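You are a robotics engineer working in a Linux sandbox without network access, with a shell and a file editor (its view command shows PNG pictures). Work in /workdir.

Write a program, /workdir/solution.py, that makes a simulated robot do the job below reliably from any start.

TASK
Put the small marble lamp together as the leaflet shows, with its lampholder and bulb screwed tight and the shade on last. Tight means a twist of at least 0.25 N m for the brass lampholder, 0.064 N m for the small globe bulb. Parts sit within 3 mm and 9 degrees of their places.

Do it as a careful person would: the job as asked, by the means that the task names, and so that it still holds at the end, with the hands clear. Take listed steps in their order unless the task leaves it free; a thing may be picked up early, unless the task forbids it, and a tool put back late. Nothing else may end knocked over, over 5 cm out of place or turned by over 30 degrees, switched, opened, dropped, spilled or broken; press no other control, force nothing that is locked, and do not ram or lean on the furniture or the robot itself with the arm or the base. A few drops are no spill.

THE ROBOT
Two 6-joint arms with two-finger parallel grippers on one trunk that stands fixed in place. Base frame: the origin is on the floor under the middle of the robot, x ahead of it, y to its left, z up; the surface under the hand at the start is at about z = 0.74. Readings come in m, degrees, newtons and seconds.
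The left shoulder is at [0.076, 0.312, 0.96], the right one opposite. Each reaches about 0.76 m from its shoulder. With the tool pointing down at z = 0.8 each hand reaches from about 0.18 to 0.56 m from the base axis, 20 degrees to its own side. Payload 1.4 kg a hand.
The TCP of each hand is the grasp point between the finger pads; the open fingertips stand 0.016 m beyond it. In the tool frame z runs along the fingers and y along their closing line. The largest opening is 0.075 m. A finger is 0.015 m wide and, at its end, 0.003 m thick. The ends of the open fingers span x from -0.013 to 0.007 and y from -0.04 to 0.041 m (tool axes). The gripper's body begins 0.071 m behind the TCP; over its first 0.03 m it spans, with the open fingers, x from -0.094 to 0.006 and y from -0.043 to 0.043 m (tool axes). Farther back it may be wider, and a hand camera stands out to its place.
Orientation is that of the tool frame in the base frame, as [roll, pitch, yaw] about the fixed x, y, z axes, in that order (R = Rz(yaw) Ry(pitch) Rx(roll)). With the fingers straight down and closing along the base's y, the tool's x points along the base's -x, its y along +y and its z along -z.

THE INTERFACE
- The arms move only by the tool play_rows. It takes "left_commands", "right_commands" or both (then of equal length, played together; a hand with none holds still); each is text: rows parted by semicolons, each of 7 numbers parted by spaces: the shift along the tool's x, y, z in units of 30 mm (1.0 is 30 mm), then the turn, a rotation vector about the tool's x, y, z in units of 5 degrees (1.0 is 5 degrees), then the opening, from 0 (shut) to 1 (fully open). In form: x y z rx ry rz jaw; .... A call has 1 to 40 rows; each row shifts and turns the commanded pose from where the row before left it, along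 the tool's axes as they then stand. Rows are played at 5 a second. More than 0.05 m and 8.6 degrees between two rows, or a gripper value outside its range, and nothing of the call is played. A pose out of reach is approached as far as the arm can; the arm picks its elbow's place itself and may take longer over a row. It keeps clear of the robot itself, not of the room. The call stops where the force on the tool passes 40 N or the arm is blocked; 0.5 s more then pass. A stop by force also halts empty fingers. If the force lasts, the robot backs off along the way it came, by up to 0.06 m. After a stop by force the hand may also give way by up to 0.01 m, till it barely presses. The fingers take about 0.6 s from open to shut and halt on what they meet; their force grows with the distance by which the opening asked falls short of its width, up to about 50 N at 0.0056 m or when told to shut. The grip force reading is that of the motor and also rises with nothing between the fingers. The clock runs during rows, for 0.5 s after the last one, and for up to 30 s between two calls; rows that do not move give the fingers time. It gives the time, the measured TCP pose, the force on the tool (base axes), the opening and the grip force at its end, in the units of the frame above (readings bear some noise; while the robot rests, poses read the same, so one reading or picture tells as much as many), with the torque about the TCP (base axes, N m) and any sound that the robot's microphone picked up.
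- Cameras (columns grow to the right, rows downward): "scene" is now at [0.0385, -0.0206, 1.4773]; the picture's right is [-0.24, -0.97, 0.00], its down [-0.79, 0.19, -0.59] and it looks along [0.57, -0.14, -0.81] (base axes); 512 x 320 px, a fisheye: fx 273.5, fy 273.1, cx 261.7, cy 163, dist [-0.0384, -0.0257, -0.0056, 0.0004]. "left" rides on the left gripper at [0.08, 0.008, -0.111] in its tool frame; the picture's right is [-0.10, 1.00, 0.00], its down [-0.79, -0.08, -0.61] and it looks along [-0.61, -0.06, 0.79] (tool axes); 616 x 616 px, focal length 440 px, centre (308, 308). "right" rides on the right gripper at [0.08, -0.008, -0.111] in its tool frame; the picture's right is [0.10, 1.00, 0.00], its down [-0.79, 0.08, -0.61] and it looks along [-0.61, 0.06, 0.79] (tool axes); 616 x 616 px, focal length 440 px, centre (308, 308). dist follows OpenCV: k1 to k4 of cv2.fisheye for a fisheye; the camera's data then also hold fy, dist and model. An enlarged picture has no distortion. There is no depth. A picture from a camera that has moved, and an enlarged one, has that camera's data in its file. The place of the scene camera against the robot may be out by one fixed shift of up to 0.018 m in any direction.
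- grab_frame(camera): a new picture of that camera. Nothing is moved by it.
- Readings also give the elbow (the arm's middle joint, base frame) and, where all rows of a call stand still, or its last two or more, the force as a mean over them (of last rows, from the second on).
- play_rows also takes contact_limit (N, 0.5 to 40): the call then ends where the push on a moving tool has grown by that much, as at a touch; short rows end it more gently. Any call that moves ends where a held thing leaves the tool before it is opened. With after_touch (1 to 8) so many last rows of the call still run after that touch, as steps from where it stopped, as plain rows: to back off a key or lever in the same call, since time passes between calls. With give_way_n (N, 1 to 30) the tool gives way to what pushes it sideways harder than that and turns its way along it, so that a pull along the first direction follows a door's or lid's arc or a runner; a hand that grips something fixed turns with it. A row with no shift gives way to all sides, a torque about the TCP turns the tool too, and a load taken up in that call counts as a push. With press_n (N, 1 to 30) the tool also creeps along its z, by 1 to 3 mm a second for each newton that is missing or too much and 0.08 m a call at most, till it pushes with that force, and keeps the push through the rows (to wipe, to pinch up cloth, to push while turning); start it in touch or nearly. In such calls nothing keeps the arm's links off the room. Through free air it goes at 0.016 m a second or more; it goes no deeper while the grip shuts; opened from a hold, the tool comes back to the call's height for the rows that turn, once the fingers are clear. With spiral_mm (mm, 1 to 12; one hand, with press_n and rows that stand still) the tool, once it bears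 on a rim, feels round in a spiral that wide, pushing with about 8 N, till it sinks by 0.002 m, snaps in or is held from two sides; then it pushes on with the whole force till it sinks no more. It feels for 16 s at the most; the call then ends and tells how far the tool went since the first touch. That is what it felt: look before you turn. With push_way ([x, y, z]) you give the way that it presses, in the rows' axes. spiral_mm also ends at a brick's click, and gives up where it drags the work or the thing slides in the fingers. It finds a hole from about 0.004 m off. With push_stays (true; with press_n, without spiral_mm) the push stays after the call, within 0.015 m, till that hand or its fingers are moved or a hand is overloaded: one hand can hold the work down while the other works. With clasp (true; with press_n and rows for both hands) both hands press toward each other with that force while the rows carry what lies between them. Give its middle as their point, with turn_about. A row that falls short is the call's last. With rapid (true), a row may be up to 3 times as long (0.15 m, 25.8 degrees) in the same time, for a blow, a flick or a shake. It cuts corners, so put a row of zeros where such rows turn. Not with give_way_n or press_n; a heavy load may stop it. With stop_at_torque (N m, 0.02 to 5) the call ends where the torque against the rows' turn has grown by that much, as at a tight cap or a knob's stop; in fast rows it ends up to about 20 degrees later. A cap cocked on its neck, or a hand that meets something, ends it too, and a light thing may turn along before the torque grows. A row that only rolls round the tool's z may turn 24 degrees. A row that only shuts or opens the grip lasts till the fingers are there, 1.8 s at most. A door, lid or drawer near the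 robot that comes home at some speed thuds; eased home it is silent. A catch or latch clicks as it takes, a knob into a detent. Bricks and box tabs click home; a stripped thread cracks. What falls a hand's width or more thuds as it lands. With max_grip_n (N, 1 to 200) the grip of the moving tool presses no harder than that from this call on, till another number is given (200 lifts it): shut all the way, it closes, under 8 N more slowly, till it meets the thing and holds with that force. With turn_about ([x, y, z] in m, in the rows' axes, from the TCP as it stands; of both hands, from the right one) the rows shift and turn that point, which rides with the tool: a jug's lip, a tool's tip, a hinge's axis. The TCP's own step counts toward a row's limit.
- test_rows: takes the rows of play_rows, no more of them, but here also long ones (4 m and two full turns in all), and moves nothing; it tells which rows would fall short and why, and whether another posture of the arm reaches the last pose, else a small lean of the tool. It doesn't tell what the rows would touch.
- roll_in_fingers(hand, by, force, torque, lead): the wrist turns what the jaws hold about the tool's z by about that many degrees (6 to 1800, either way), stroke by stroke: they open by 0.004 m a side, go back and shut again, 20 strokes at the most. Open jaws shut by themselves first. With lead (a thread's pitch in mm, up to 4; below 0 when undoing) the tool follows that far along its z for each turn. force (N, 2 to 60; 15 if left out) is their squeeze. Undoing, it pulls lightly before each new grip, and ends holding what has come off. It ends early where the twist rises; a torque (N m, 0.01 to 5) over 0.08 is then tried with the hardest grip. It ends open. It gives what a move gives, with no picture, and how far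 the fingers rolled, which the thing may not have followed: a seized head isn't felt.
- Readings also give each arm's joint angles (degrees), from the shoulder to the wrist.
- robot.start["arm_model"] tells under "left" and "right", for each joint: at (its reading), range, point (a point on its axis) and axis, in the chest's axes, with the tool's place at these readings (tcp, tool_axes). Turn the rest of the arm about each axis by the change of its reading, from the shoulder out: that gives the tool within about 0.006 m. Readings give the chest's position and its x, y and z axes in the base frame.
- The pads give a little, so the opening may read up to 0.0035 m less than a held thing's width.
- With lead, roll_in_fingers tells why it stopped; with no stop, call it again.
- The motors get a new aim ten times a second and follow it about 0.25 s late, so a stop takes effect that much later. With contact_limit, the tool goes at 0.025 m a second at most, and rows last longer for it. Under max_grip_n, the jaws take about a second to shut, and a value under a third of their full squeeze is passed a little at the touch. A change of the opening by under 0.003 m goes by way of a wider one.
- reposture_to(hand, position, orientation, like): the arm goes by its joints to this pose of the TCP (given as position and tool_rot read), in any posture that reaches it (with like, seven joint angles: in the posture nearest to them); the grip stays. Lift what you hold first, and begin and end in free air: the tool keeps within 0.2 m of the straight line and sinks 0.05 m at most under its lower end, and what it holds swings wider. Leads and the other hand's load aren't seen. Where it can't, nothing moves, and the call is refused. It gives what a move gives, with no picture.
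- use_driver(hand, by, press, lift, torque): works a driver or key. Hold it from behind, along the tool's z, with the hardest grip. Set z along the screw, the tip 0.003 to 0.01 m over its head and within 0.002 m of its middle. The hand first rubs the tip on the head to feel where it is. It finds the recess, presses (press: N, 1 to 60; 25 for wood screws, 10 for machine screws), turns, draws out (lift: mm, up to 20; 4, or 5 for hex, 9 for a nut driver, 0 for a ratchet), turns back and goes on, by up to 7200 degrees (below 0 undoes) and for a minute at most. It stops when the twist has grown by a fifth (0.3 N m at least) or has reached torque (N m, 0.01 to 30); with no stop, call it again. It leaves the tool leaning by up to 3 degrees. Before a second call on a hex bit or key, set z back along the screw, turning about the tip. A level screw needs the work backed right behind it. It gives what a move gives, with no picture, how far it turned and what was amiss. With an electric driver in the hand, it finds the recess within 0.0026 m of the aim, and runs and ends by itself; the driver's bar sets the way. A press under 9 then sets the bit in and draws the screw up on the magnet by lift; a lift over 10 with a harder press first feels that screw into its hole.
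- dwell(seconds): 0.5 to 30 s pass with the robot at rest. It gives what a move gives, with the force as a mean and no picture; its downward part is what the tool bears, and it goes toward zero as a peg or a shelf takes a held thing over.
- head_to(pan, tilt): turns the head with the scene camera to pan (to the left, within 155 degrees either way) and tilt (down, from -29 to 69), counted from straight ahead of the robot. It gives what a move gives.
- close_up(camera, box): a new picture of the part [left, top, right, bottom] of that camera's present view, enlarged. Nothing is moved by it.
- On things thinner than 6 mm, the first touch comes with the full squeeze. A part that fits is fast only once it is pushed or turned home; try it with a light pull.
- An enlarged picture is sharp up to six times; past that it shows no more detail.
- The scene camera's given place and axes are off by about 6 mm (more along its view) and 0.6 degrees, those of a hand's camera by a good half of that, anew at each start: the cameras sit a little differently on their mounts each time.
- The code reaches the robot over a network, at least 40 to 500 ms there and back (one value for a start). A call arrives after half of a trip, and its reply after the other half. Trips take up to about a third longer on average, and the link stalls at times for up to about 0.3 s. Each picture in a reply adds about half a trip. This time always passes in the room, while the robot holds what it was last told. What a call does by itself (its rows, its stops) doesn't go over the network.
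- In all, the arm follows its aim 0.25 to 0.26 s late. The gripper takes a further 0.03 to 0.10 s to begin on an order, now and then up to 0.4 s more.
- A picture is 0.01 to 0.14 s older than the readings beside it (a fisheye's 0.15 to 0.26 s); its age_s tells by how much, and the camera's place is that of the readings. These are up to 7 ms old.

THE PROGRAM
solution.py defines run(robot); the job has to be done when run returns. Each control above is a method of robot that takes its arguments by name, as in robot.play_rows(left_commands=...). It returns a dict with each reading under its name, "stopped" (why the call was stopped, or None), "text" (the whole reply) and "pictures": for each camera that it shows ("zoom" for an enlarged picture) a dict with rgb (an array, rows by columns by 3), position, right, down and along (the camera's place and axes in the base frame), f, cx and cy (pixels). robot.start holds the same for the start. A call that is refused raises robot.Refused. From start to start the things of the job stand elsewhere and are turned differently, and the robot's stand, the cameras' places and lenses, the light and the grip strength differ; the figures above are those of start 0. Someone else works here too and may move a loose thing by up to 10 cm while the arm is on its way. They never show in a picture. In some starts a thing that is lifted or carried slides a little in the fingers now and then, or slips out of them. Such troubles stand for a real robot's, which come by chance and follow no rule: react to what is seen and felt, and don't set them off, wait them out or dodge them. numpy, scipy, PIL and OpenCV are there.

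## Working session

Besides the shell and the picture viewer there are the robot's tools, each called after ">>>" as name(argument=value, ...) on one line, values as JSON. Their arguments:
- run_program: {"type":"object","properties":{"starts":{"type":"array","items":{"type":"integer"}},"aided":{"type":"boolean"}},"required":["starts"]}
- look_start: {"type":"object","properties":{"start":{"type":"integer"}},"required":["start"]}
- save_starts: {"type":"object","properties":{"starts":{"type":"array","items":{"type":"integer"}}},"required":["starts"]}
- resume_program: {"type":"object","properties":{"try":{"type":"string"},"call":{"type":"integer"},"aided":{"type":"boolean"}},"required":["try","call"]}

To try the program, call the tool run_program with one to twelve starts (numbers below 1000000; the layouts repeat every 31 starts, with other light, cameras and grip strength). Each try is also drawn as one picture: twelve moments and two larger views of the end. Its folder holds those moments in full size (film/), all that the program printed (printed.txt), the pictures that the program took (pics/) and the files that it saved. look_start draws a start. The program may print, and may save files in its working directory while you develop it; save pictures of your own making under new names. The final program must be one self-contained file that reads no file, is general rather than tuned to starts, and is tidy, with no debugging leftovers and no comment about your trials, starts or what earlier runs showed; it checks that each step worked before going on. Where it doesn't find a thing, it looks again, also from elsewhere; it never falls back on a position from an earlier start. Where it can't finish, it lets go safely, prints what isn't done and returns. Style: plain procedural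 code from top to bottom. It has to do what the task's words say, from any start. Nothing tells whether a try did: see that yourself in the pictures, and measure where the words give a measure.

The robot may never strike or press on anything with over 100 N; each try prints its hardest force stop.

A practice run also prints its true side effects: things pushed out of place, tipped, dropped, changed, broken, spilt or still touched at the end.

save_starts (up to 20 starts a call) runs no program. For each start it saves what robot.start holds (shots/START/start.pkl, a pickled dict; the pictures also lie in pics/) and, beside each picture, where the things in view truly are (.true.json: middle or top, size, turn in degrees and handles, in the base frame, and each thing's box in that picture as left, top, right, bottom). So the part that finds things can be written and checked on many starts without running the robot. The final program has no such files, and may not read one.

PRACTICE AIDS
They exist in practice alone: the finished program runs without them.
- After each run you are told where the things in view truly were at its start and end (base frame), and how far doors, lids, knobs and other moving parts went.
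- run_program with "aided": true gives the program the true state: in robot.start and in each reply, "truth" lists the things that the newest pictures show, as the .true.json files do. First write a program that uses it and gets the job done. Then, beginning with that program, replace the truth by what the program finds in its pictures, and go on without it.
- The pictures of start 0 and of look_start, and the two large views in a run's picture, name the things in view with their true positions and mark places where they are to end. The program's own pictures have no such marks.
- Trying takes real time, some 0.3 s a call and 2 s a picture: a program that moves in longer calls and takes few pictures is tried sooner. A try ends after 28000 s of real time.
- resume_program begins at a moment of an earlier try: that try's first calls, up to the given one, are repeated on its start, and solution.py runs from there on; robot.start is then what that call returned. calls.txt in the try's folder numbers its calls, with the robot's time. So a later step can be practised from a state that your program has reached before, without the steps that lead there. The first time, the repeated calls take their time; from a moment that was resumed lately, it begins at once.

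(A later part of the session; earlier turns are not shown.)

```bash
cd /workdir; cat src/50_motion.py src/70_plan.py
```

```text
# ---------------------------------------------------------------- moving

FULL_OPENING = 0.075
JOINT_STIFFNESS = np.array([80.0, 80.0, 80.0, 10.0, 10.0, 10.0])
JOINT_FRICTION = np.array([0.2, 0.35, 0.35, 0.05, 0.03, 0.03])


def read_pose(reply, hand):
    turn = Rotation.from_euler("xyz", reply[hand + "_tool_rot"], degrees=True)
    return pose(reply[hand + "_position"], turn.as_matrix())


def new_arm(hand, reply):
    """An arm's state. Its aim is where it should read; its command also makes up for the load that it bears."""
    T = read_pose(reply, hand)
    return {"name": hand, "read": T, "aim": T, "command": T, "opening": reply[hand + "_opening"], "jaw": FULL_OPENING,
            "held": None, "hold": None, "load": 0.0, "twist": 0.0, "adrift": False, "calibrated": False,
            "errors": np.zeros(len(ERROR_SPREAD)), "doubt": np.diag(ERROR_SPREAD ** 2), "misread": np.zeros(6)}


def true_pose(arm, read=None):
    """Where the tool really is when it reads so, as far as the pictures have taught."""
    read = arm["read"] if read is None else read
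    twist = error_model(arm["name"], read, arm["load"], read[:3, 3])[:, :-6] @ arm["errors"][:-6]
    return twisted(read, twist, read[:3, 3])


def reading_for(arm, T):
    read = T
    for _ in range(3):
        read = read @ inv(true_pose(arm, read)) @ T
    return read


def take_readings(arm, reply):
    read = read_pose(reply, arm["name"])
    moved = twist_between(arm["read"], read, read[:3, 3])
    keep = np.ones(len(ERROR_SPREAD))
    keep[NEARBY] = np.exp(-np.linalg.norm(moved[:3]) / 0.3 - np.linalg.norm(moved[3:]) - 0.005)
    arm["errors"] = arm["errors"] * keep
    arm["doubt"] = arm["doubt"] * np.outer(keep, keep) + np.diag((1 - keep ** 2) * ERROR_SPREAD ** 2)
    arm["read"], arm["opening"], arm["twist"] = read, reply[arm["name"] + "_opening"], reply[arm["name"] + "_torque"][2]
    if arm["held"]:
        arm["held"]["T"] = true_pose(arm) @ arm["grip"]


def load_point(arm, T):
    return middle_of(dict(arm["held"], T=T @ arm["grip"])) if arm["held"] else T[:3, 3]


def command_for(arm, aim):
    torques = jacobian(arm["name"], aim, load_point(arm, aim))[2] * arm["load"]
    give = jacobian(arm["name"], aim, aim[:3, 3]) @ (torques / JOINT_STIFFNESS)
    return within_range(arm["name"], twisted(aim, give, aim[:3, 3]))


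def felt(arm):
    """The force and torque on the tool beyond its load, from how far the soft joints are off their command."""
    hand, read = arm["name"], arm["read"]
    J = jacobian(hand, read, load_point(arm, read))
    torques = JOINT_STIFFNESS * (joints_for(hand, read)[0] - joints_for(hand, arm["command"])[0]) + J[2] * arm["load"]
    weighted = J / JOINT_FRICTION ** 2
    return np.linalg.solve(weighted @ J.T + np.diag(np.array([3, 3, 5, 0.15, 0.15, 0.5]) ** -2), weighted @ torques)


def rows_to(arm, commands):
    """Rows in whole tenths of a millimetre and of a degree, and the command that they add up to."""
    rows, now = [], arm["command"]
    for goal in commands:
        way = inv(now) @ goal
        count = int(max(np.linalg.norm(way[:3, 3]) / 0.04, np.linalg.norm(rotvec(way[:3, :3])) / (8 * DEG))) + 1
        for left in range(count, 0, -1):
            way = inv(now) @ goal
            shift, turn = (way[:3, 3] / left).round(4), (rotvec(way[:3, :3]) / left / DEG).round(1)
            row = [*(shift / 0.03), *(turn / 5), arm["jaw"] / FULL_OPENING]
            rows.append(" ".join(f"{number:.5f}" for number in row))
            now = now @ pose(shift, rot(turn * DEG))
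    return rows, now


def play(w, arm, aims, **options):
    """Take the arm through these aims. Returns why it stopped short, if it did."""
    rows, command = rows_to(arm, [command_for(arm, aim) for aim in aims])
    for first in range(0, len(rows), 40):
        reply = w["robot"].play_rows(**{arm["name"] + "_commands": ";".join(rows[first:first + 40])}, **options)
        for hand in HANDS:
            take_readings(w[hand], reply)
        if reply["stopped"] or "out of reach" in reply["text"]:
            arm["aim"], arm["command"], arm["adrift"] = arm["read"], command_for(arm, arm["read"]), True
            return reply["stopped"] or "out of reach"
    arm["aim"], arm["command"] = aims[-1], command
    return None


def move(w, arm, aims, **options):
    stop = play(w, arm, aims, **options)
    if stop:
        raise RuntimeError(f"the {arm['name']} arm stopped: {stop}")


def way_to(arm, goal):
    now = true_pose(arm)
    return twist_between(now, goal, now[:3, 3])


def steer(w, arm, twist):
    """Shift the aim by what it takes to move the real tool by this twist."""
    now, count = true_pose(arm), int(np.linalg.norm(twist[:3]) / 0.015) + 1
    move(w, arm, [reading_for(arm, twisted(now, twist * (k + 1) / count, now[:3, 3])) @ inv(arm["read"]) @ arm["aim"]
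                  for k in range(count)])


def rests(arm):
    return felt(arm)[2] > 4


def settle(w, arm, goal, within=0.9 * MM):
    """Work off what friction leaves between the tool and its goal, unless it comes to rest just above that."""
    for gain in (1.0, 0.9, 0.7, 0.7, 0.5, 0.5):
        way = way_to(arm, goal)
        if rests(arm) and np.linalg.norm(way[:2]) < 3 * MM and abs(way[2]) < 6 * MM:
            return
        if np.linalg.norm(felt(arm)[:3]) > 7:
            raise RuntimeError(f"the {arm['name']} hand touches something")
        if np.linalg.norm(way[:3]) < within and np.linalg.norm(way[3:]) < within / 0.075:
            return
        steer(w, arm, gain * way)


def lower(w, arm, goal, step, guided=False, force=2.5):
    """Go straight down to the goal, or till the tool rests on something. Returns the height that is left.

    A guided tool is held on its line by what it carries, so it isn't steered sideways.
    """
    for _ in range(int(-way_to(arm, goal)[2] / step) + 12):
        way = way_to(arm, goal)
        if way[2] > -0.5 * MM or felt(arm)[2] > force:
            break
        twist = way * (0 if guided else 0.6)
        twist[2] = max(way[2] - 0.5 * MM, -step)
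        steer(w, arm, twist)
    return -way_to(arm, goal)[2]


def lift(w, arm, height):
    steer(w, arm, np.r_[UP * height, 0, 0, 0])


def set_jaw(w, arm, opening, **options):
    arm["jaw"] = float(np.clip(opening, 0, FULL_OPENING))
    move(w, arm, [arm["aim"]] * 2, **options)


def bear_down(w, arm, force):
    """Leave the held part's weight to what it rests on, and press it down lightly."""
    arm["load"] = -force
    move(w, arm, [arm["read"]])


def let_go(w, arm, opening):
    """Stop pushing but keep any twist, so that nothing is turned back, and open the fingers."""
    arm["held"], arm["load"], arm["aim"] = None, 0.0, pose(arm["read"][:3, 3], arm["aim"][:3, :3])
    set_jaw(w, arm, opening)


def find_command(w, arm):
    """Find the command anew after a trouble: it lies midway between where the arm rests coming from either side."""
    aim, about, lags = arm["aim"], arm["aim"][:3, 3], []
    for side in (1, -1):
        away = twisted(aim, jacobian(arm["name"], aim, about) @ np.array([1, 1, -1, 2, 2, 2]) * side * DEG, about)
        move(w, arm, [away, away, aim, aim])
        lags.append(twist_between(aim, arm["read"], about))
    arm["aim"], arm["command"] = (twisted(T, np.mean(lags, axis=0), about) for T in (aim, arm["command"]))
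    arm["adrift"] = False


def stance_of(hand, T):
    """A pose as bearing, distance and height from the arm's base, heading against that bearing, and slant."""
    out, heading = T[:3, 3] - [0.06, 0.3 * SIDE[hand], 0], yaw_of(T)
    bearing = np.arctan2(out[1], out[0])
    slant = np.arctan2(T[:2, 2] @ [np.cos(heading), np.sin(heading)], -T[2, 2])
    return np.array([bearing, np.hypot(*out[:2]), out[2], wrap(heading - bearing), slant])


def pose_at(hand, stance):
    bearing, distance, height, heading, slant = stance
    place = [0.06 + distance * np.cos(bearing), 0.3 * SIDE[hand] + distance * np.sin(bearing), height]
    return pose(place, tool_axes(bearing + heading, slant))


def things_but(w, *apart):
    return [thing for thing in w["things"] if not any(thing is one for one in apart)]


def obstacles(w, arm):
    other = w[OTHER[arm["name"]]]
    return things_but(w, arm["held"]) + arm_bodies(other["name"], true_pose(other), other["opening"])


def load_balls(kind, grip):
    points = np.concatenate([piece["points"] for piece in SHAPES[kind] if piece["hides"]])
    points = points[::len(points) // 40 + 1]
    points = np.r_[points, (points + points.mean(0) * [0, 0, 1]) / 2, points * [0, 0, 1]]
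    return np.c_[apply(grip, points), np.full(len(points), 4 * MM)]


def detours(start, end):
    """Lists of stances to pass on the way: none, ones over the top, and scattered ones."""
    found = [[]]
    for height in np.arange(max(start[2], end[2]), 1.2, 0.035):
        for distance in (1.0, 0.45, 0.36, 0.28):
            for calm in (1.0, 0.4):
                found.append([[s[0], min(s[1], distance), height, s[3] * calm, s[4] * calm + (1 - calm) * 45 * DEG]
                              for s in (start, end)])
    scatter = np.random.default_rng(0).normal(size=(150, 2, 5)) * [8 * DEG, 0.05, 0.08, 20 * DEG, 12 * DEG]
    scatter[..., 2] = np.abs(scatter[..., 2])
    return found + list(scatter + [start, end])


def eased(length):
    """Marks from 0 to this length, at most 1 apart and closer together at both ends."""
    count = np.arange(int(length) + 6)
    strides = np.minimum(np.minimum(count, count[::-1]) + 1, 6)
    return np.r_[0, np.cumsum(strides)] * length / strides.sum()


def route(w, arm, goal):
    """Poses along a short way to the goal that keeps well clear of things and of the joints' ends."""
    hand, bodies = arm["name"], obstacles(w, arm)
    balls = hand_balls(max(arm["opening"], arm["jaw"]))
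    if arm["held"]:
        balls = np.r_[balls, load_balls(arm["held"]["kind"], arm["grip"])]
    start, end = stance_of(hand, true_pose(arm)), stance_of(hand, goal)
    stride = np.array([3 * DEG, 0.02, 0.02, 5 * DEG, 5 * DEG]) * (0.8 if arm["held"] else 1.1)
    best = (np.inf, None)
    for detour in detours(start, end):
        stances = np.array([start, *detour, end])
        marks = np.r_[0, np.cumsum(np.abs(np.diff(stances, axis=0) / stride).max(1) + 1e-6)]
        if marks[-1] + 3 > best[0]:
            continue
        steps = eased(marks[-1])
        between = np.array([np.interp(steps, marks, values) for values in stances.T]).T
        poses = np.array([pose_at(hand, stance) for stance in between])
        joints = joint_room(arm, poses)
        if joints.min() < min(joints[0], joints[-1], 9 * DEG) - 1 * DEG:
            continue
        gaps = room(arm, poses, balls, bodies)
        ends, away = gaps[[0, -1], None].clip(-0.008), np.array([steps, steps[::-1]])
        needed = np.where(away < 7, ends, 1).min(0).clip(None, 0.013) - 0.004
        wanted = (ends + 0.004 * away).min(0).clip(None, 0.035)
        if (gaps > needed)[away.min(0) > 1].all():
            cost = marks[-1] + (wanted - gaps.clip(-0.008)).clip(0).sum() / MM
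            best = min(best, (cost, poses), key=lambda entry: entry[0])
    if best[1] is None:
        raise RuntimeError(f"the {hand} arm has no free way")
    return [*best[1][1:-1], goal]


def travel(w, arm, goal):
    aims = [reading_for(arm, T) for T in route(w, arm, goal)]
    move(w, arm, aims + aims[-1:])


def parking_pose(hand):
    return pose([0.17, 0.56 * SIDE[hand], 0.98], tool_axes(50 * DEG * SIDE[hand], 20 * DEG))


def parked(arm):
    return np.linalg.norm(way_to(arm, parking_pose(arm["name"]))[:3]) < 0.04


def park(w, arm):
    if not parked(arm):
        travel(w, arm, parking_pose(arm["name"]))
    if arm["adrift"]:
        find_command(w, arm)


# ---------------------------------------------------------------- choosing grasps

NOTCH = 15 * DEG
RELAY_COST = 12


def like_turns(kind):
    """The turns about its axis that leave the part the same."""
    return np.arange(0, 360, PARTS[kind]["alike"]) * DEG


def like_turn(kind, T):
    """The one of those turns that is nearest to the pose's."""
    return yaw_of(T) - wrap(yaw_of(T), PARTS[kind]["alike"] * DEG)


def like_poses(part):
    """The part's pose and, for a slab on its edge, the one with its other face as the top."""
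    flipped = twisted(part["T"], np.r_[0, 0, 0, part["T"][:3, 0] * np.pi], middle_of(part))
    return [part["T"], flipped] if part["kind"] in SLABS and lean_of(part["T"]) > 60 * DEG else [part["T"]]


def spun(poses, turns):
    return np.array([upright([0, 0, 0], turn) for turn in turns])[:, None] @ poses


def holds_for(kind, T):
    """The hold for a part in this pose and, if it is square and upright, the skew ones.

    A skew hold takes the part by two corners, or else turns it on its spot so that its sides come within reach.
    """
    hold = min((hold for hold in HOLDS if hold["kind"] == kind), key=lambda hold: abs(hold["tilt"] * DEG - lean_of(T)))
    skews = np.array([0, 15, -15, 30, -30, 45] if PARTS[kind]["alike"] == 90 and not hold["tilt"] else [0]) * DEG
    return [dict(hold, skew=skew, width=hold["width"] * (np.cos(skew) + abs(np.sin(skew)))) for skew in skews]


def grasps_for(hold):
    """Tool poses in the part's frame, by like turn and by way of gripping."""
    pad, spot, (least, most) = np.array(hold["pad"]) * MM, np.array(hold["spot"]) * MM, hold["slants"]
    ways = [pose(spot * [1, side, 1] - R @ pad, R) for side in ((1, -1) if spot[1] else (1,))
            for R in (tool_axes(0, slant * DEG) for slant in range(least, most + 1, 5))]
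    if hold["kind"] == "shade":
        ways = [upright([0, 0, 0], k * NOTCH) @ way for k in range(8) for way in ways]
    return spun(ways, like_turns(hold["kind"]) + hold["skew"])


def open_width(hold):
    return min(hold["width"] * MM + 0.022, FULL_OPENING)


def strain(arm, hold, tools, heights, bodies):
    """How awkward it is for the arm to go through these heights above each tool pose; infinite if it can't."""
    balls = np.unique(np.r_[hand_balls(open_width(hold)), hand_balls(hold["width"] * MM)], axis=0)
    poses = (np.array([pose(UP * height) for height in heights])[:, None, None] @ tools).reshape(-1, 4, 4)
    joints, bulky = joint_room(arm, poses), balls[:, 3] > 0.009
    cost = np.full(len(poses), np.inf)
    able = (joints > 3 * DEG) & (np.abs(poses[:, 2, 1]) < 0.55) & (poses[:, 2, 2] < -0.1)
    if able.any():
        gap, fingers = (room(arm, poses[able], some, bodies) for some in (balls[bulky], balls[~bulky]))
        cramp = 3 * (1 - gap / 0.025).clip(0) ** 2 + 20 * (1 - gap / (6 * MM)).clip(0)
        cramp += 3 * (fingers < 2 * MM) + 25 * (fingers < 0)
        bend = 6 * (1 - joints[able] / (15 * DEG)).clip(0) ** 2 + 20 * poses[able, 2, 1] ** 2
        cost[able] = np.where(np.minimum(gap, fingers + 2 * MM) > 0, cramp + bend, np.inf)
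    return cost.reshape(len(heights), *tools.shape[:2]).max(0)


def picking_cost(w, arm, part, hold, tools):
    bodies = things_but(w, part, w["lamp"] if on_lamp(w, part) else None)
    cost = strain(arm, hold, tools, np.linspace(0, hold["hover"] * MM, 3), bodies)
    able = np.isfinite(cost)
    pads = tools[able, :3] @ np.r_[np.array(hold["pad"]) * MM, 1]
    for height in (0, hold["hover"] * MM):
        cost[able] += 15 * screened(raised(tools[able], height), pads, bodies)
    return cost


def drop_of(step, grasps):
    """How far above its seat the part must be let go, for the rod not to meet the palm."""
    tip = ((ROD_TOP - SEAT[step]) * UP - grasps[..., :3, 3]) * grasps[..., :3, 2]
    return ((tip.sum(-1) + 0.056) / np.minimum(grasps[..., 2, 2], -0.01)).clip(0)


def placing_cost(w, arm, part, hold, grasps):
    step = w["done"]
    seat, bodies = raised(w["lamp"]["T"], SEAT[step]), things_but(w, part, w["lamp"])
    tools = seat @ grasps
    cost = strain(arm, hold, tools, np.linspace(0, ENTRY[step] - SEAT[step] + 0.025, 4), bodies)
    if part["kind"] in THREADS:
        cost += strain(arm, hold, seat @ upright([0, 0, 0], -2 * NOTCH) @ grasps, [0], bodies)
    drop, slant = drop_of(step, grasps) / MM, np.arctan2(-tools[..., 2, 0], -tools[..., 2, 2]) / DEG
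    hidden_from_head = tools[..., 1, 1] ** 2
    cost += drop / 8 + ((slant - 40) / 35) ** 2 + 1.5 * hidden_from_head
    return np.where((drop > 15) | (slant < -12) | (slant > 78) | (hold["skew"] != 0), np.inf, cost)


def best_grasp(w, part, T):
    """The cheapest way to take the part from this pose: cost, arm, hold and grasp.

    A grasp with which the part can't go on the lamp costs more, as it must be put down and taken anew.
    """
    choices = []
    overhangs = part["kind"] == "band" and lean_of(T) < 45 * DEG and abs(T[2, 3] - TABLE - RIDGE) < 4 * MM
    for hold, arm, deeper in product(holds_for(part["kind"], T), [w[hand] for hand in HANDS], {0, 4 * overhangs}):
        if hold["skew"] and any(choice[0] < RELAY_COST + 2 for choice in choices):
            break
        grasps = raised(grasps_for(hold), -deeper * MM)
        tools, relay = T @ grasps, RELAY_COST + 8 * (grasps[0, :, 2, 2] + 0.85) ** 2
        cost = picking_cost(w, arm, part, hold, tools) + 6 * abs(hold["skew"])
        cost += np.minimum(placing_cost(w, arm, part, hold, grasps).min(0), relay)
        for hand, tool in w["tried"]:
            cost += 1.5 * (hand == arm["name"]) * (np.abs(tools - tool).max((2, 3)) < 0.2)
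        choices.append((cost.min() - deeper / 2, arm, hold, grasps[np.unravel_index(cost.argmin(), cost.shape)]))
    return min(choices, key=lambda entry: entry[0])


def best_yaw(w, arm):
    """How to turn the held part on the lamp; None if the arm can't put it there as it is held."""
    turns = like_turns(arm["held"]["kind"])
    cost = placing_cost(w, arm, arm["held"], arm["hold"], spun([inv(arm["grip"])], turns))[:, 0]
    return turns[cost.argmin()] if cost.min() < RELAY_COST + 2 else None


def best_spot(w, arm):
    """A free place on the table for the held part, and a way to rest there, from which it is easy to take on."""
    part, grasp, choices = arm["held"], inv(arm["grip"]), []
    places = np.array([place for place in table_grid(0.04)[3:11, 7:-6].reshape(-1, 3) if place[0] > w["brink"]])
    gaps = clearance(places[:, None] + UP * [[0.01], [0.06]], np.full(2, 0.75 * width_of(part)), things_but(w, part))
    frames = np.array([[upright(place, yaw) for yaw in np.arange(24) * NOTCH] for place in places])
    tilts = [hold["tilt"] for hold in HOLDS if hold["kind"] == part["kind"] and hold["tilt"] <= arm["hold"]["tilt"]]
    for tilt, flip in ((tilt, flip) for tilt in tilts for flip in ((0, np.pi) if tilt % 180 else (0,))):
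        spots = frames @ resting(part["shape"], tilt) @ upright([0, 0, 0], flip - like_turn(part["kind"], grasp))
        cost = picking_cost(w, arm, part, arm["hold"], spots @ grasp)
        cost += np.where(gaps > 0.015, 2 - 40 * gaps, np.inf)[:, None] + tilt / 10
        for i, j in np.random.default_rng(len(w["troubles"])).permutation(np.argwhere(cost < cost.min() + 1.5))[:30]:
            choices.append((cost[i, j] + best_grasp(w, part, spots[i, j])[0] + abs(places[i, 1]), spots[i, j]))
    if not choices:
        raise RuntimeError(f"there is no free place for the {part['kind']}")
    return min(choices, key=lambda entry: entry[0])[1]


def best_stroke(w, arm, yaw):
    """The first and the last yaw of a clockwise stroke that takes in the held part's present one."""
    part, yaws = arm["held"], yaw + np.arange(6, -7, -1) * NOTCH
    tools = raised(w["lamp"]["T"], SEAT[w["done"]]) @ spun([inv(arm["grip"])], yaws)
    cost = strain(arm, arm["hold"], tools, [0, 0.01], things_but(w, part, w["lamp"]))[:, 0].clip(0, 9)
    _, first, last = min((cost[a:b + 1].max() + 0.6 * (a - b) - 0.01 * a, yaws[a], yaws[b])
                         for a in range(7) for b in range(max(a + 2, 6), a + 7))
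    return first, last
```

```bash
cd /workdir; cat src/60_look.py
```

```text
# ---------------------------------------------------------------- looking

STANDING = firmness([1.5, 1.5, 0.2], [FLAT, FLAT, 1.5])
THREADED = firmness([0.5, 0.5, 3], [0.2, 0.2, 1.5])


def scene_view(w, box):
    picture = w["robot"].close_up(camera="scene", box=[int(edge) for edge in box])["pictures"]["zoom"]
    view = make_view(picture, w["scene"])
    arms = [body for hand in HANDS for body in arm_bodies(hand, true_pose(w[hand]), w[hand]["opening"])]
    view["arms"] = [dict(body, T=inv(view["T"]) @ body["T"]) for body in arms + [TRUNK]]
    return view


def scene_close_up(w, point, radius):
    """An enlarged view of the scene camera round a point."""
    lens = w["lens"]
    x, y, z = apply(inv(w["scene"] @ camera_pose(lens)), point)
    angle = np.arctan2(np.hypot(x, y), z)
    angle *= 1 + sum(k * angle ** (2 * n + 2) for n, k in enumerate(lens["dist"]))
    half = np.clip(lens["f"] * radius / np.linalg.norm([x, y, z]), 42, 155)
    middle = [lens["cx"], lens["cy"]] + lens["f"] * angle * unit(np.array([x, y]))
    middle = middle.clip(half, np.array(lens["rgb"].shape[1::-1]) - half)
    return scene_view(w, [*(middle - half), *(middle + half)])


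def table_view(w):
    """A sharp view of the whole table."""
    w["lens"] = w["robot"].grab_frame(camera="scene")["pictures"]["scene"]
    return mosaic([scene_view(w, [left, top, left + 136, top + 136]) for left in (72, 190, 308) for top in (56, 136)])


def trunk_offset(view, middle, outward, length):
    """How far from its place an edge of the trunk shows. It is the first step in tone, going outward."""
    offsets = np.outer(np.arange(-32, 33) * MM, outward)
    edge = middle + np.outer(np.linspace(-0.5, 0.5, 31) * length, np.cross(outward, UP))
    pixels = project(view, edge + offsets[:, None])
    tone = sample(view["tone"], pixels)
    steps = np.median(np.linalg.norm(tone[4:] - tone[:-4], axis=2) * in_picture(view, pixels[2:-2]), axis=1)
    first = (steps > 6).argmax()
    return offsets[2 + first + steps[first:first + 5].argmax()] * (steps.max() > 6)


def level_scene(w, view):
    """Correct the scene camera so that the things found stand upright on the table, and the trunk is in its place."""
    ties = [(view, None, view["read"], firmness(12, 0.6))]
    ties += [(thing, None, thing["T"], firmness([50, 50, FLAT], [FLAT, FLAT, 3])) for thing in w["things"]]
    bodies = [thing for thing in w["things"] if thing["kind"] != "leaflet"]
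    adjust([view], bodies, [], ties, view["T"][:3, 3], (6, 5, 4, 3, 2, 2, 1.5))
    x, y, z = TRUNK_CORNER
    for share, edge in ((1, ([x, 0, z], [1, 0, 0], 0.2)), (1, ([x - 0.01, y, z], [0, 1, 0], 0.01)),
                        (0.5, ([x - 0.01, -y, z], [0, -1, 0], 0.01))):
        back = pose(-share * trunk_offset(view, *edge))
        for thing in w["things"] + [view]:
            thing["T"] = back @ thing["T"]
    w["scene"] = view["T"] @ inv(view["read"])
    for leaflet in things_of(w, "leaflet"):
        lay_on(view, leaflet, bodies, [-2 * DEG, 0, 2 * DEG], 0.04)


def things_of(w, kind):
    return [thing for thing in w["things"] if thing["kind"] == kind]


def missing(w, kind):
    """How many things of this kind should be on the table and aren't accounted for."""
    return (EXTRAS + ORDER[w["done"]:]).count(kind) - len(things_of(w, kind))


def find_all(w, view, colours, *kinds, least=0.25):
    """Find the missing things of these kinds, the surest first.

    Once the work has begun, parts may have fallen over, against something or onto the tray.
    """
    while any(missing(w, kind) for kind in kinds):
        rests, known = [(kind, 0) for kind in kinds], w["things"]
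        if w["done"] or w["tried"]:
            rests += [(hold["kind"], hold["tilt"]) for hold in HOLDS if hold["tilt"]] + [*product(SLABS, (25, 55))]
            known = things_but(w, *things_of(w, "tray"))
        found = [find(view, colours, kind, w["lamp"]["shape"] if kind == "foot" else SHAPES[kind],
                      known if kind == ORDER[w["done"]] else w["things"], tilt)
                 for kind, tilt in rests if kind in kinds and missing(w, kind)]
        thing = max(found, key=lambda entry: entry["likeness"])
        if thing["likeness"] < least:
            return
        if thing["kind"] == ORDER[w["done"]]:
            lift_onto(view, thing, things_of(w, "tray") + things_of(w, "band"))
        w["things"].append(thing)


def find_bands(w, view, colours):
    """Bands that lie on the tray's ridges."""
    for tray in things_of(w, "tray"):
        for ridge in tray["shape"][1:]:
            band = {"kind": "band", "shape": SHAPES["band"], "T": tray["T"] @ pose([0, ridge["middle"][1], RIDGE])}
            lay_on(view, band, w["things"], [-2 * DEG, 0, 2 * DEG], 0.004)
            known = any(np.linalg.norm(middle_of(other) - middle_of(band)) < 0.02 for other in things_of(w, "band"))
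            shows = support(view, band, [])[0] > max(support(view, dict(tray, shape=[ridge]), [])[0], 0.3)
            if missing(w, "band") and shows and coloured(view, band, [], colours) > 0.6 and not known:
                w["things"].append(band)


def in_place(view, thing, things, colours):
    others = [other for other in things if other is not thing and other["kind"] != "tray"]
    share, count = support(view, thing, things)
    return coloured(view, thing, others, colours) > 0.45 and (share > 0.4 or count < 8)


def on_lamp(w, part):
    off = np.linalg.norm(part["T"][:2, 3] - w["lamp"]["T"][:2, 3])
    return off < 0.012 and 0.01 < height_of(part) < ENTRY[w["done"]] - 0.004


def find_on_lamp(w, view, colours):
    """The part of the present step, if it has been left at some height on the lamp or has fallen on its plate."""
    step, kind, foot = w["done"], ORDER[w["done"]], w["lamp"]["T"]
    tries = [{"kind": kind, "shape": SHAPES[kind], "T": raised(foot, height)}
             for height in np.arange(SEAT[step], ENTRY[step] - 0.004, MM)]
    for hold, x, y in product(HOLDS, (-0.04, 0, 0.04), (-0.04, 0, 0.04)):
        if hold["kind"] == kind and (x or y):
            part = dict(tries[0], T=foot @ pose([x, y, PLATE]) @ resting(SHAPES[kind], hold["tilt"]))
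            lay_on(view, part, w["things"], turns_to_try(kind, hold["tilt"]), 0.025)
            on_plate = 0.02 < np.abs(apply(inv(foot), middle_of(part))[:2]).max() < 0.067
            if on_plate and support(view, part, w["things"])[1] > 25:
                tries.append(part)
    part = max(tries, key=lambda thing: support(view, thing, w["things"])[0] * coloured(view, thing, [], colours))
    if support(view, part, w["things"])[0] > 0.55 and coloured(view, part, [], colours) > 0.6:
        w["things"].append(part)


def turn_by_marks(w, thing, marks, turns):
    """Give the thing the one of these turns at which its brass marks stand out, if one clearly does."""
    view, scores = scene_close_up(w, middle_of(thing), 0.1), np.zeros(len(turns))
    _, green, blue = np.moveaxis(np.log(cv2.GaussianBlur(view["rgb"], (0, 0), 1.5) + 4), 2, 0)
    for k, turn in enumerate(turns):
        eye, points = view["T"][:3, 3], apply(thing["T"] @ upright([0, 0, 0], turn), marks * MM)
        seen = ~hidden(eye, 0.99 * points[0] + 0.01 * eye, w["things"]) & ~behind_arms(view, points[0])
        yellow = sample(green - blue, project(view, points))
        scores[k] = (np.tanh((yellow[0] - yellow[1:].max(0)).clip(0) / 0.3) - 0.25) @ seen
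    best = turns[scores.argmax()]
    if scores.max() > scores[np.abs(wrap(turns - best, 120 * DEG)) > 6 * DEG].max() + 4:
        thing["T"] = thing["T"] @ upright([0, 0, 0], best)


def see_spokes(w, shade):
    turn_by_marks(w, shade, SPOKES, np.arange(-60, 60, 0.5) * DEG)
    for arm in (w[hand] for hand in HANDS if w[hand]["held"] is shade):
        arm["grip"] = inv(true_pose(arm)) @ shade["T"]


def survey(w):
    """Keep the things that still show where they were, and find the others."""
    view, first = table_view(w), not any(w[hand]["calibrated"] for hand in HANDS)
    colours = colour_masks(view)
    held = [w[hand]["held"] for hand in HANDS if w[hand]["held"]]
    w["things"] = held + [thing for thing in things_but(w, *held) if in_place(view, thing, w["things"], colours)]
    for kind in ("leaflet", "foot"):
        find_all(w, view, colours, kind)
    if missing(w, "foot"):
        if first:
            w["robot"].head_to(pan=25 * (-1) ** len(w["troubles"]), tilt=55)
            w["things"] = []
        raise RuntimeError("the lamp's foot isn't in sight")
    w["lamp"] = things_of(w, "foot")[0]
    if w["tried"] and missing(w, ORDER[w["done"]]):
        find_on_lamp(w, view, colours)
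    for kind in ("shade", "tray"):
        find_all(w, view, colours, kind)
    if first:
        level_scene(w, view)
    find_bands(w, view, colours)
    for kinds in (["holder", "ring", "band"], ["taper", "flared", "bulb"], ["green"]):
        find_all(w, view, colours, *kinds)
    if w["troubles"].count(w["done"]) > 1:
        find_all(w, view, colours, ORDER[w["done"]], least=0.12)
    if first:
        level_scene(w, view)
        w["brink"] = min(thing["T"][0, 3] for thing in w["things"])  # the table reaches at least this near
    turn_by_marks(w, w["lamp"], DOT, np.arange(4) * 90 * DEG)
    for shade in things_of(w, "shade"):
        if not any(shade is part for part in held):
            see_spokes(w, shade)


def mount_of(arm):
    return twisted(np.eye(4), arm["errors"][MOUNT], CAMERA)


def hand_picture(w, arm):
    return w["robot"].grab_frame(camera=arm["name"])["pictures"][arm["name"]]


def hand_view(arm, picture):
    tool = true_pose(arm)
    view = make_view(picture, tool @ mount_of(arm) @ inv(arm["read"]))
    view["arms"] = hand_bodies(inv(view["T"]) @ tool, arm["opening"]) + [dict(TRUNK, T=inv(view["T"]))]
    return view


def learn(arm, model, twist, after):
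    """Update the arm's errors from the twist that a fit gave its camera, and the covariance it left."""
    before = model @ arm["doubt"] @ model.T
    gain = arm["doubt"] @ model.T @ np.linalg.inv(before)
    arm["errors"] = arm["errors"] + gain @ twist
    arm["doubt"] = arm["doubt"] - gain @ (before - after) @ gain.T


def see_fingers(arm, picture):
    """Learn the camera's place on the hand from where the fingers show."""
    view = hand_view(arm, picture)
    view["T"], view["arms"] = inv(true_pose(arm)) @ view["T"], []
    start, fingers = view["T"], fingers_at(np.eye(4), arm["opening"], FINGER_LINES)
    points, ways = (np.concatenate(part) for part in zip(*[outline(view, finger, []) for finger in fingers]))
    doubt = arm["doubt"][MOUNT, MOUNT]
    shift = best_shift(view, points, ways, 12000 * np.sqrt(doubt[1, 1]))[1]
    view["T"] = start @ pose(np.r_[-shift * 0.13 / view["f"], 0])
    after = adjust([view], fingers, [], [(view, None, start, np.linalg.inv(doubt))], CAMERA, (8, 6, 4, 3, 2, 1.5))
    if min(support(view, finger, [])[0] for finger in fingers) > 0.6:
        learn(arm, np.eye(len(ERROR_SPREAD))[MOUNT], twist_between(start, view["T"], CAMERA), after)


def in_fingers(arm):
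    """How a held part may lie against where it is taken to be."""
    part = PARTS[arm["held"]["kind"]]
    return firmness([part["slide"], 0.7, 3], part["wobble"], rot(UP * yaw_of(true_pose(arm))))


def borne_out(views, body, bodies):
    """The share of the body's outline that these views bear out; a glimpse of it counts for less."""
    shares, counts = np.array([support(view, body, bodies) for view in views]).T
    return shares @ np.sqrt(counts) / (np.sqrt(counts).sum() + 1)


def seek_in_fingers(arm, views, part, bodies):
    """Fit the held part anew, from all the ways in which it may have slid or turned between the fingers."""
    tool, start, slide = true_pose(arm), part["T"], 2 * PARTS[part["kind"]]["slide"]
    axes, about = rot(UP * yaw_of(tool)), apply(tool, np.array(arm["hold"]["pad"]) * MM)
    ways = product((-slide, 0, slide), (-12, -6, 0, 6), [0], (-10, 0, 10))
    if part["kind"] == "bulb":
        ways = product([0], (-6, 0), range(-30, 31, 10), range(-30, 31, 10))
    tries = [(borne_out(views, part, bodies) + 0.05, start)]
    for ahead, up, roll, pitch in ways:
        part["T"] = twisted(start, np.r_[axes @ [ahead, 0, up] * MM, axes @ [roll, pitch, 0] * DEG], about)
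        for reaches in ((8, 5), (3, 1.5)):
            adjust(views, [part], bodies, [(part, None, part["T"], in_fingers(arm) / 4)], about, reaches)
        far = np.linalg.norm(twist_between(start, part["T"], about) * np.repeat([5, 0.25], 3))
        tries.append((borne_out(views, part, bodies) - far, part["T"]))
    part["T"] = max(tries, key=lambda entry: entry[0])[1]


def look(w, arm, focus, from_head=False, picture=None):
    """Fit the hand's camera, the thing in focus and any held part to new pictures.

    Returns whether they all showed as expected; only then is anything learnt.
    """
    held, about = arm["held"], true_pose(arm)[:3, 3]
    view = hand_view(arm, picture or hand_picture(w, arm))
    start, model = view["T"], error_model(arm["name"], arm["read"], arm["load"], about)
    doubt = model @ arm["doubt"] @ model.T
    near = [thing for thing in w["things"] if thing is focus or thing is held or
            (thing["kind"] not in ("leaflet", "shade") and in_picture(view, project(view, middle_of(thing)), -60))]
    screens = [thing for thing in w["things"] if not any(thing is other for other in near)]
    views = [view]
    if from_head:
        views.append(scene_close_up(w, middle_of(held or focus) - UP * 0.03, 0.06 + width_of(held or focus) / 2))
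    places = [v["T"] for v in views]
    swing = 3 * np.sqrt(np.trace(doubt[3:, 3:]) + np.trace(doubt[:3, :3]) / 0.2 ** 2)
    for coarse in (swing > 4 * DEG, swing <= 4 * DEG):
        copies = [dict(thing) for thing in near]
        checked = [copy for copy, thing in zip(copies, near) if thing is focus or thing is held]
        for v, T in zip(views, places):
            v["T"] = T
        ties = [(view, None, start, np.linalg.inv(doubt))] + [(v, None, v["T"], firmness(0.8, 0.15)) for v in views[1:]]
        for copy, thing in zip(copies, near):
            firm = (in_fingers(arm) if thing is held else 100 * STANDING if thing is w["lamp"] else
                    THREADED if on_lamp(w, thing) else STANDING)
            ties.append((copy, view if thing is held else None, thing["T"], firm))
        standing = [copy for copy, thing in zip(copies, near) if thing is not held]
        if coarse and standing:
            swing_camera(view, standing, screens, np.clip(swing, 5.5 * DEG, 12 * DEG))
            for copy, thing in zip(copies, near):
                if thing is held:
                    copy["T"] = view["T"] @ inv(start) @ thing["T"]
        after = adjust(views, copies, screens, ties, about, (12, 8, 6, 4, 3, 2, 1.5))
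        for copy, thing in zip(copies, near):
            if thing is held and borne_out(views, copy, copies + screens) < 0.7:
                seek_in_fingers(arm, views, copy, copies + screens)
        if all(borne_out(views, copy, copies + screens) > (0.46 if arm["calibrated"] else 0.56) for copy in checked):
            learn(arm, model, twist_between(start, view["T"], about), after[:6, :6])
            for copy, thing in zip(copies, near):
                if thing is held or (thing is focus and thing is not w["lamp"]):
                    thing["T"] = copy["T"]
            if held:
                arm["grip"] = inv(true_pose(arm)) @ held["T"]
            return True
    return False


def likely_poses(view, part):
    """The part turned about its middle in all ways, the slighter ones more finely; the poses that fit best."""
    about, rough = middle_of(part), []
    for turn in np.random.default_rng(0).normal(size=(3000, 3)) * np.linspace(5, 70, 3000)[:, None] * DEG:
        T = twisted(part["T"], np.r_[0, 0, 0, turn], about)
        points, ways = outline(dict(view, arms=[]), dict(part, T=T), [], 10)
        if len(points) and (T[2, 2] > 0 or part["kind"] not in SLABS):
            score, shift = best_shift(view, points, ways, 50)
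            way = view["T"][:3, :2] @ shift * apply(inv(view["T"]), about)[2] / view["f"]
            rough.append((score * np.sqrt(len(points)), pose(way) @ T))
    return [T for _, T in sorted(rough, key=lambda entry: entry[0])[-80:]]


def lies_askew(w, arm, part):
    """Fit a loose part anew, in all the ways that it may lean on something. Tells whether it lies much otherwise."""
    picture = hand_picture(w, arm)
    look(w, arm, part, picture=picture)
    start, about = part["T"], middle_of(part)
    view, head = hand_view(arm, picture), scene_close_up(w, about, 0.08)
    best = max(borne_out([view, head], part, things_but(w, part)) + 0.13, 0.55)
    for T in likely_poses(view, part) if best < 0.85 else []:
        trial, views = dict(part, T=T), [view, dict(head)]
        adjust([view], [trial], [], [(trial, None, T, firmness(5, 8))], about, (10, 7, 5, 3))
        ties = [(trial, None, trial["T"], firmness(5, 8)), (views[1], None, head["T"], firmness(1.5, FLAT))]
        adjust(views, [trial], [], ties, about, (6, 4, 3, 1.5))
        score = borne_out(views, trial, []) - 3 * np.linalg.norm(middle_of(trial) - about)
        if score > best and levels_of(trial).min() > TABLE - 0.004:
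            alike = [trial["T"] @ upright([0, 0, 0], turn) for turn in like_turns(part["kind"])]
            best, part["T"] = score, min(alike, key=lambda T: T[2, 0])
    if np.linalg.norm((part["T"] - start)[:3, 2]) < 3 * DEG and np.linalg.norm(middle_of(part) - about) < 6 * MM:
        part["T"] = part["T"] @ upright([0, 0, 0], like_turn(part["kind"], inv(part["T"]) @ start))
        return False
    return True


def search(w, kind):
    """Look over the table with the hands' cameras, for a part that the head doesn't see."""
    for hand, (x, y, heading) in product(HANDS, ((0.25, 0.22, -95), (0.5, 0.22, -70), (0.36, 0.25, 70))):
        arm, goal = w[hand], pose([x, y * SIDE[hand], 0.97], tool_axes(heading * DEG * SIDE[hand], 0))
        if missing(w, kind) and room(arm, [goal], hand_balls(FULL_OPENING), w["things"])[0] > 0.02:
            park(w, w[OTHER[hand]])
            arm["jaw"] = FULL_OPENING
            travel(w, arm, goal)
            view = hand_view(arm, hand_picture(w, arm))
            colours = colour_masks(view)
            find_bands(w, view, colours)
            find_all(w, view, colours, kind)


def calibrate(w, arm):
    """Learn the arm's errors by looking at the lamp's foot from several sides."""
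    hand, foot = arm["name"], w["lamp"]["T"][:3, 3]
    bearing, seen = stance_of(hand, w["lamp"]["T"])[0], 0
    stands = [(-30, 15, 0.15, 0.19, 0.07), (5, 25, 0.14, 0.17, 0.05),
              (40, 25, 0.13, 0.16, 0.065), (20, 45, 0.12, 0.14, 0.06)]
    for turn, slant, back, height, jaw in np.roll(stands, -len(w["troubles"]), axis=0):
        heading = bearing - SIDE[hand] * turn * DEG
        goal = pose(foot + [-back * np.cos(heading), -back * np.sin(heading), height], tool_axes(heading, slant * DEG))
        gap = room(arm, [goal], hand_balls(FULL_OPENING), obstacles(w, arm))[0]
        if gap > 0.025 and joint_room(arm, goal) > 6 * DEG:
            arm["jaw"] = jaw
            travel(w, arm, goal)
            picture = hand_picture(w, arm)
            see_fingers(arm, picture)
            if not look(w, arm, w["lamp"], picture=picture):
                break
            seen += 1
    if not seen:
        raise RuntimeError(f"the {hand} hand's camera doesn't show the lamp's foot")
    arm["calibrated"], arm["misread"] = True, joints_for(hand, arm["read"])[0] - joints_for(hand, true_pose(arm))[0]
```

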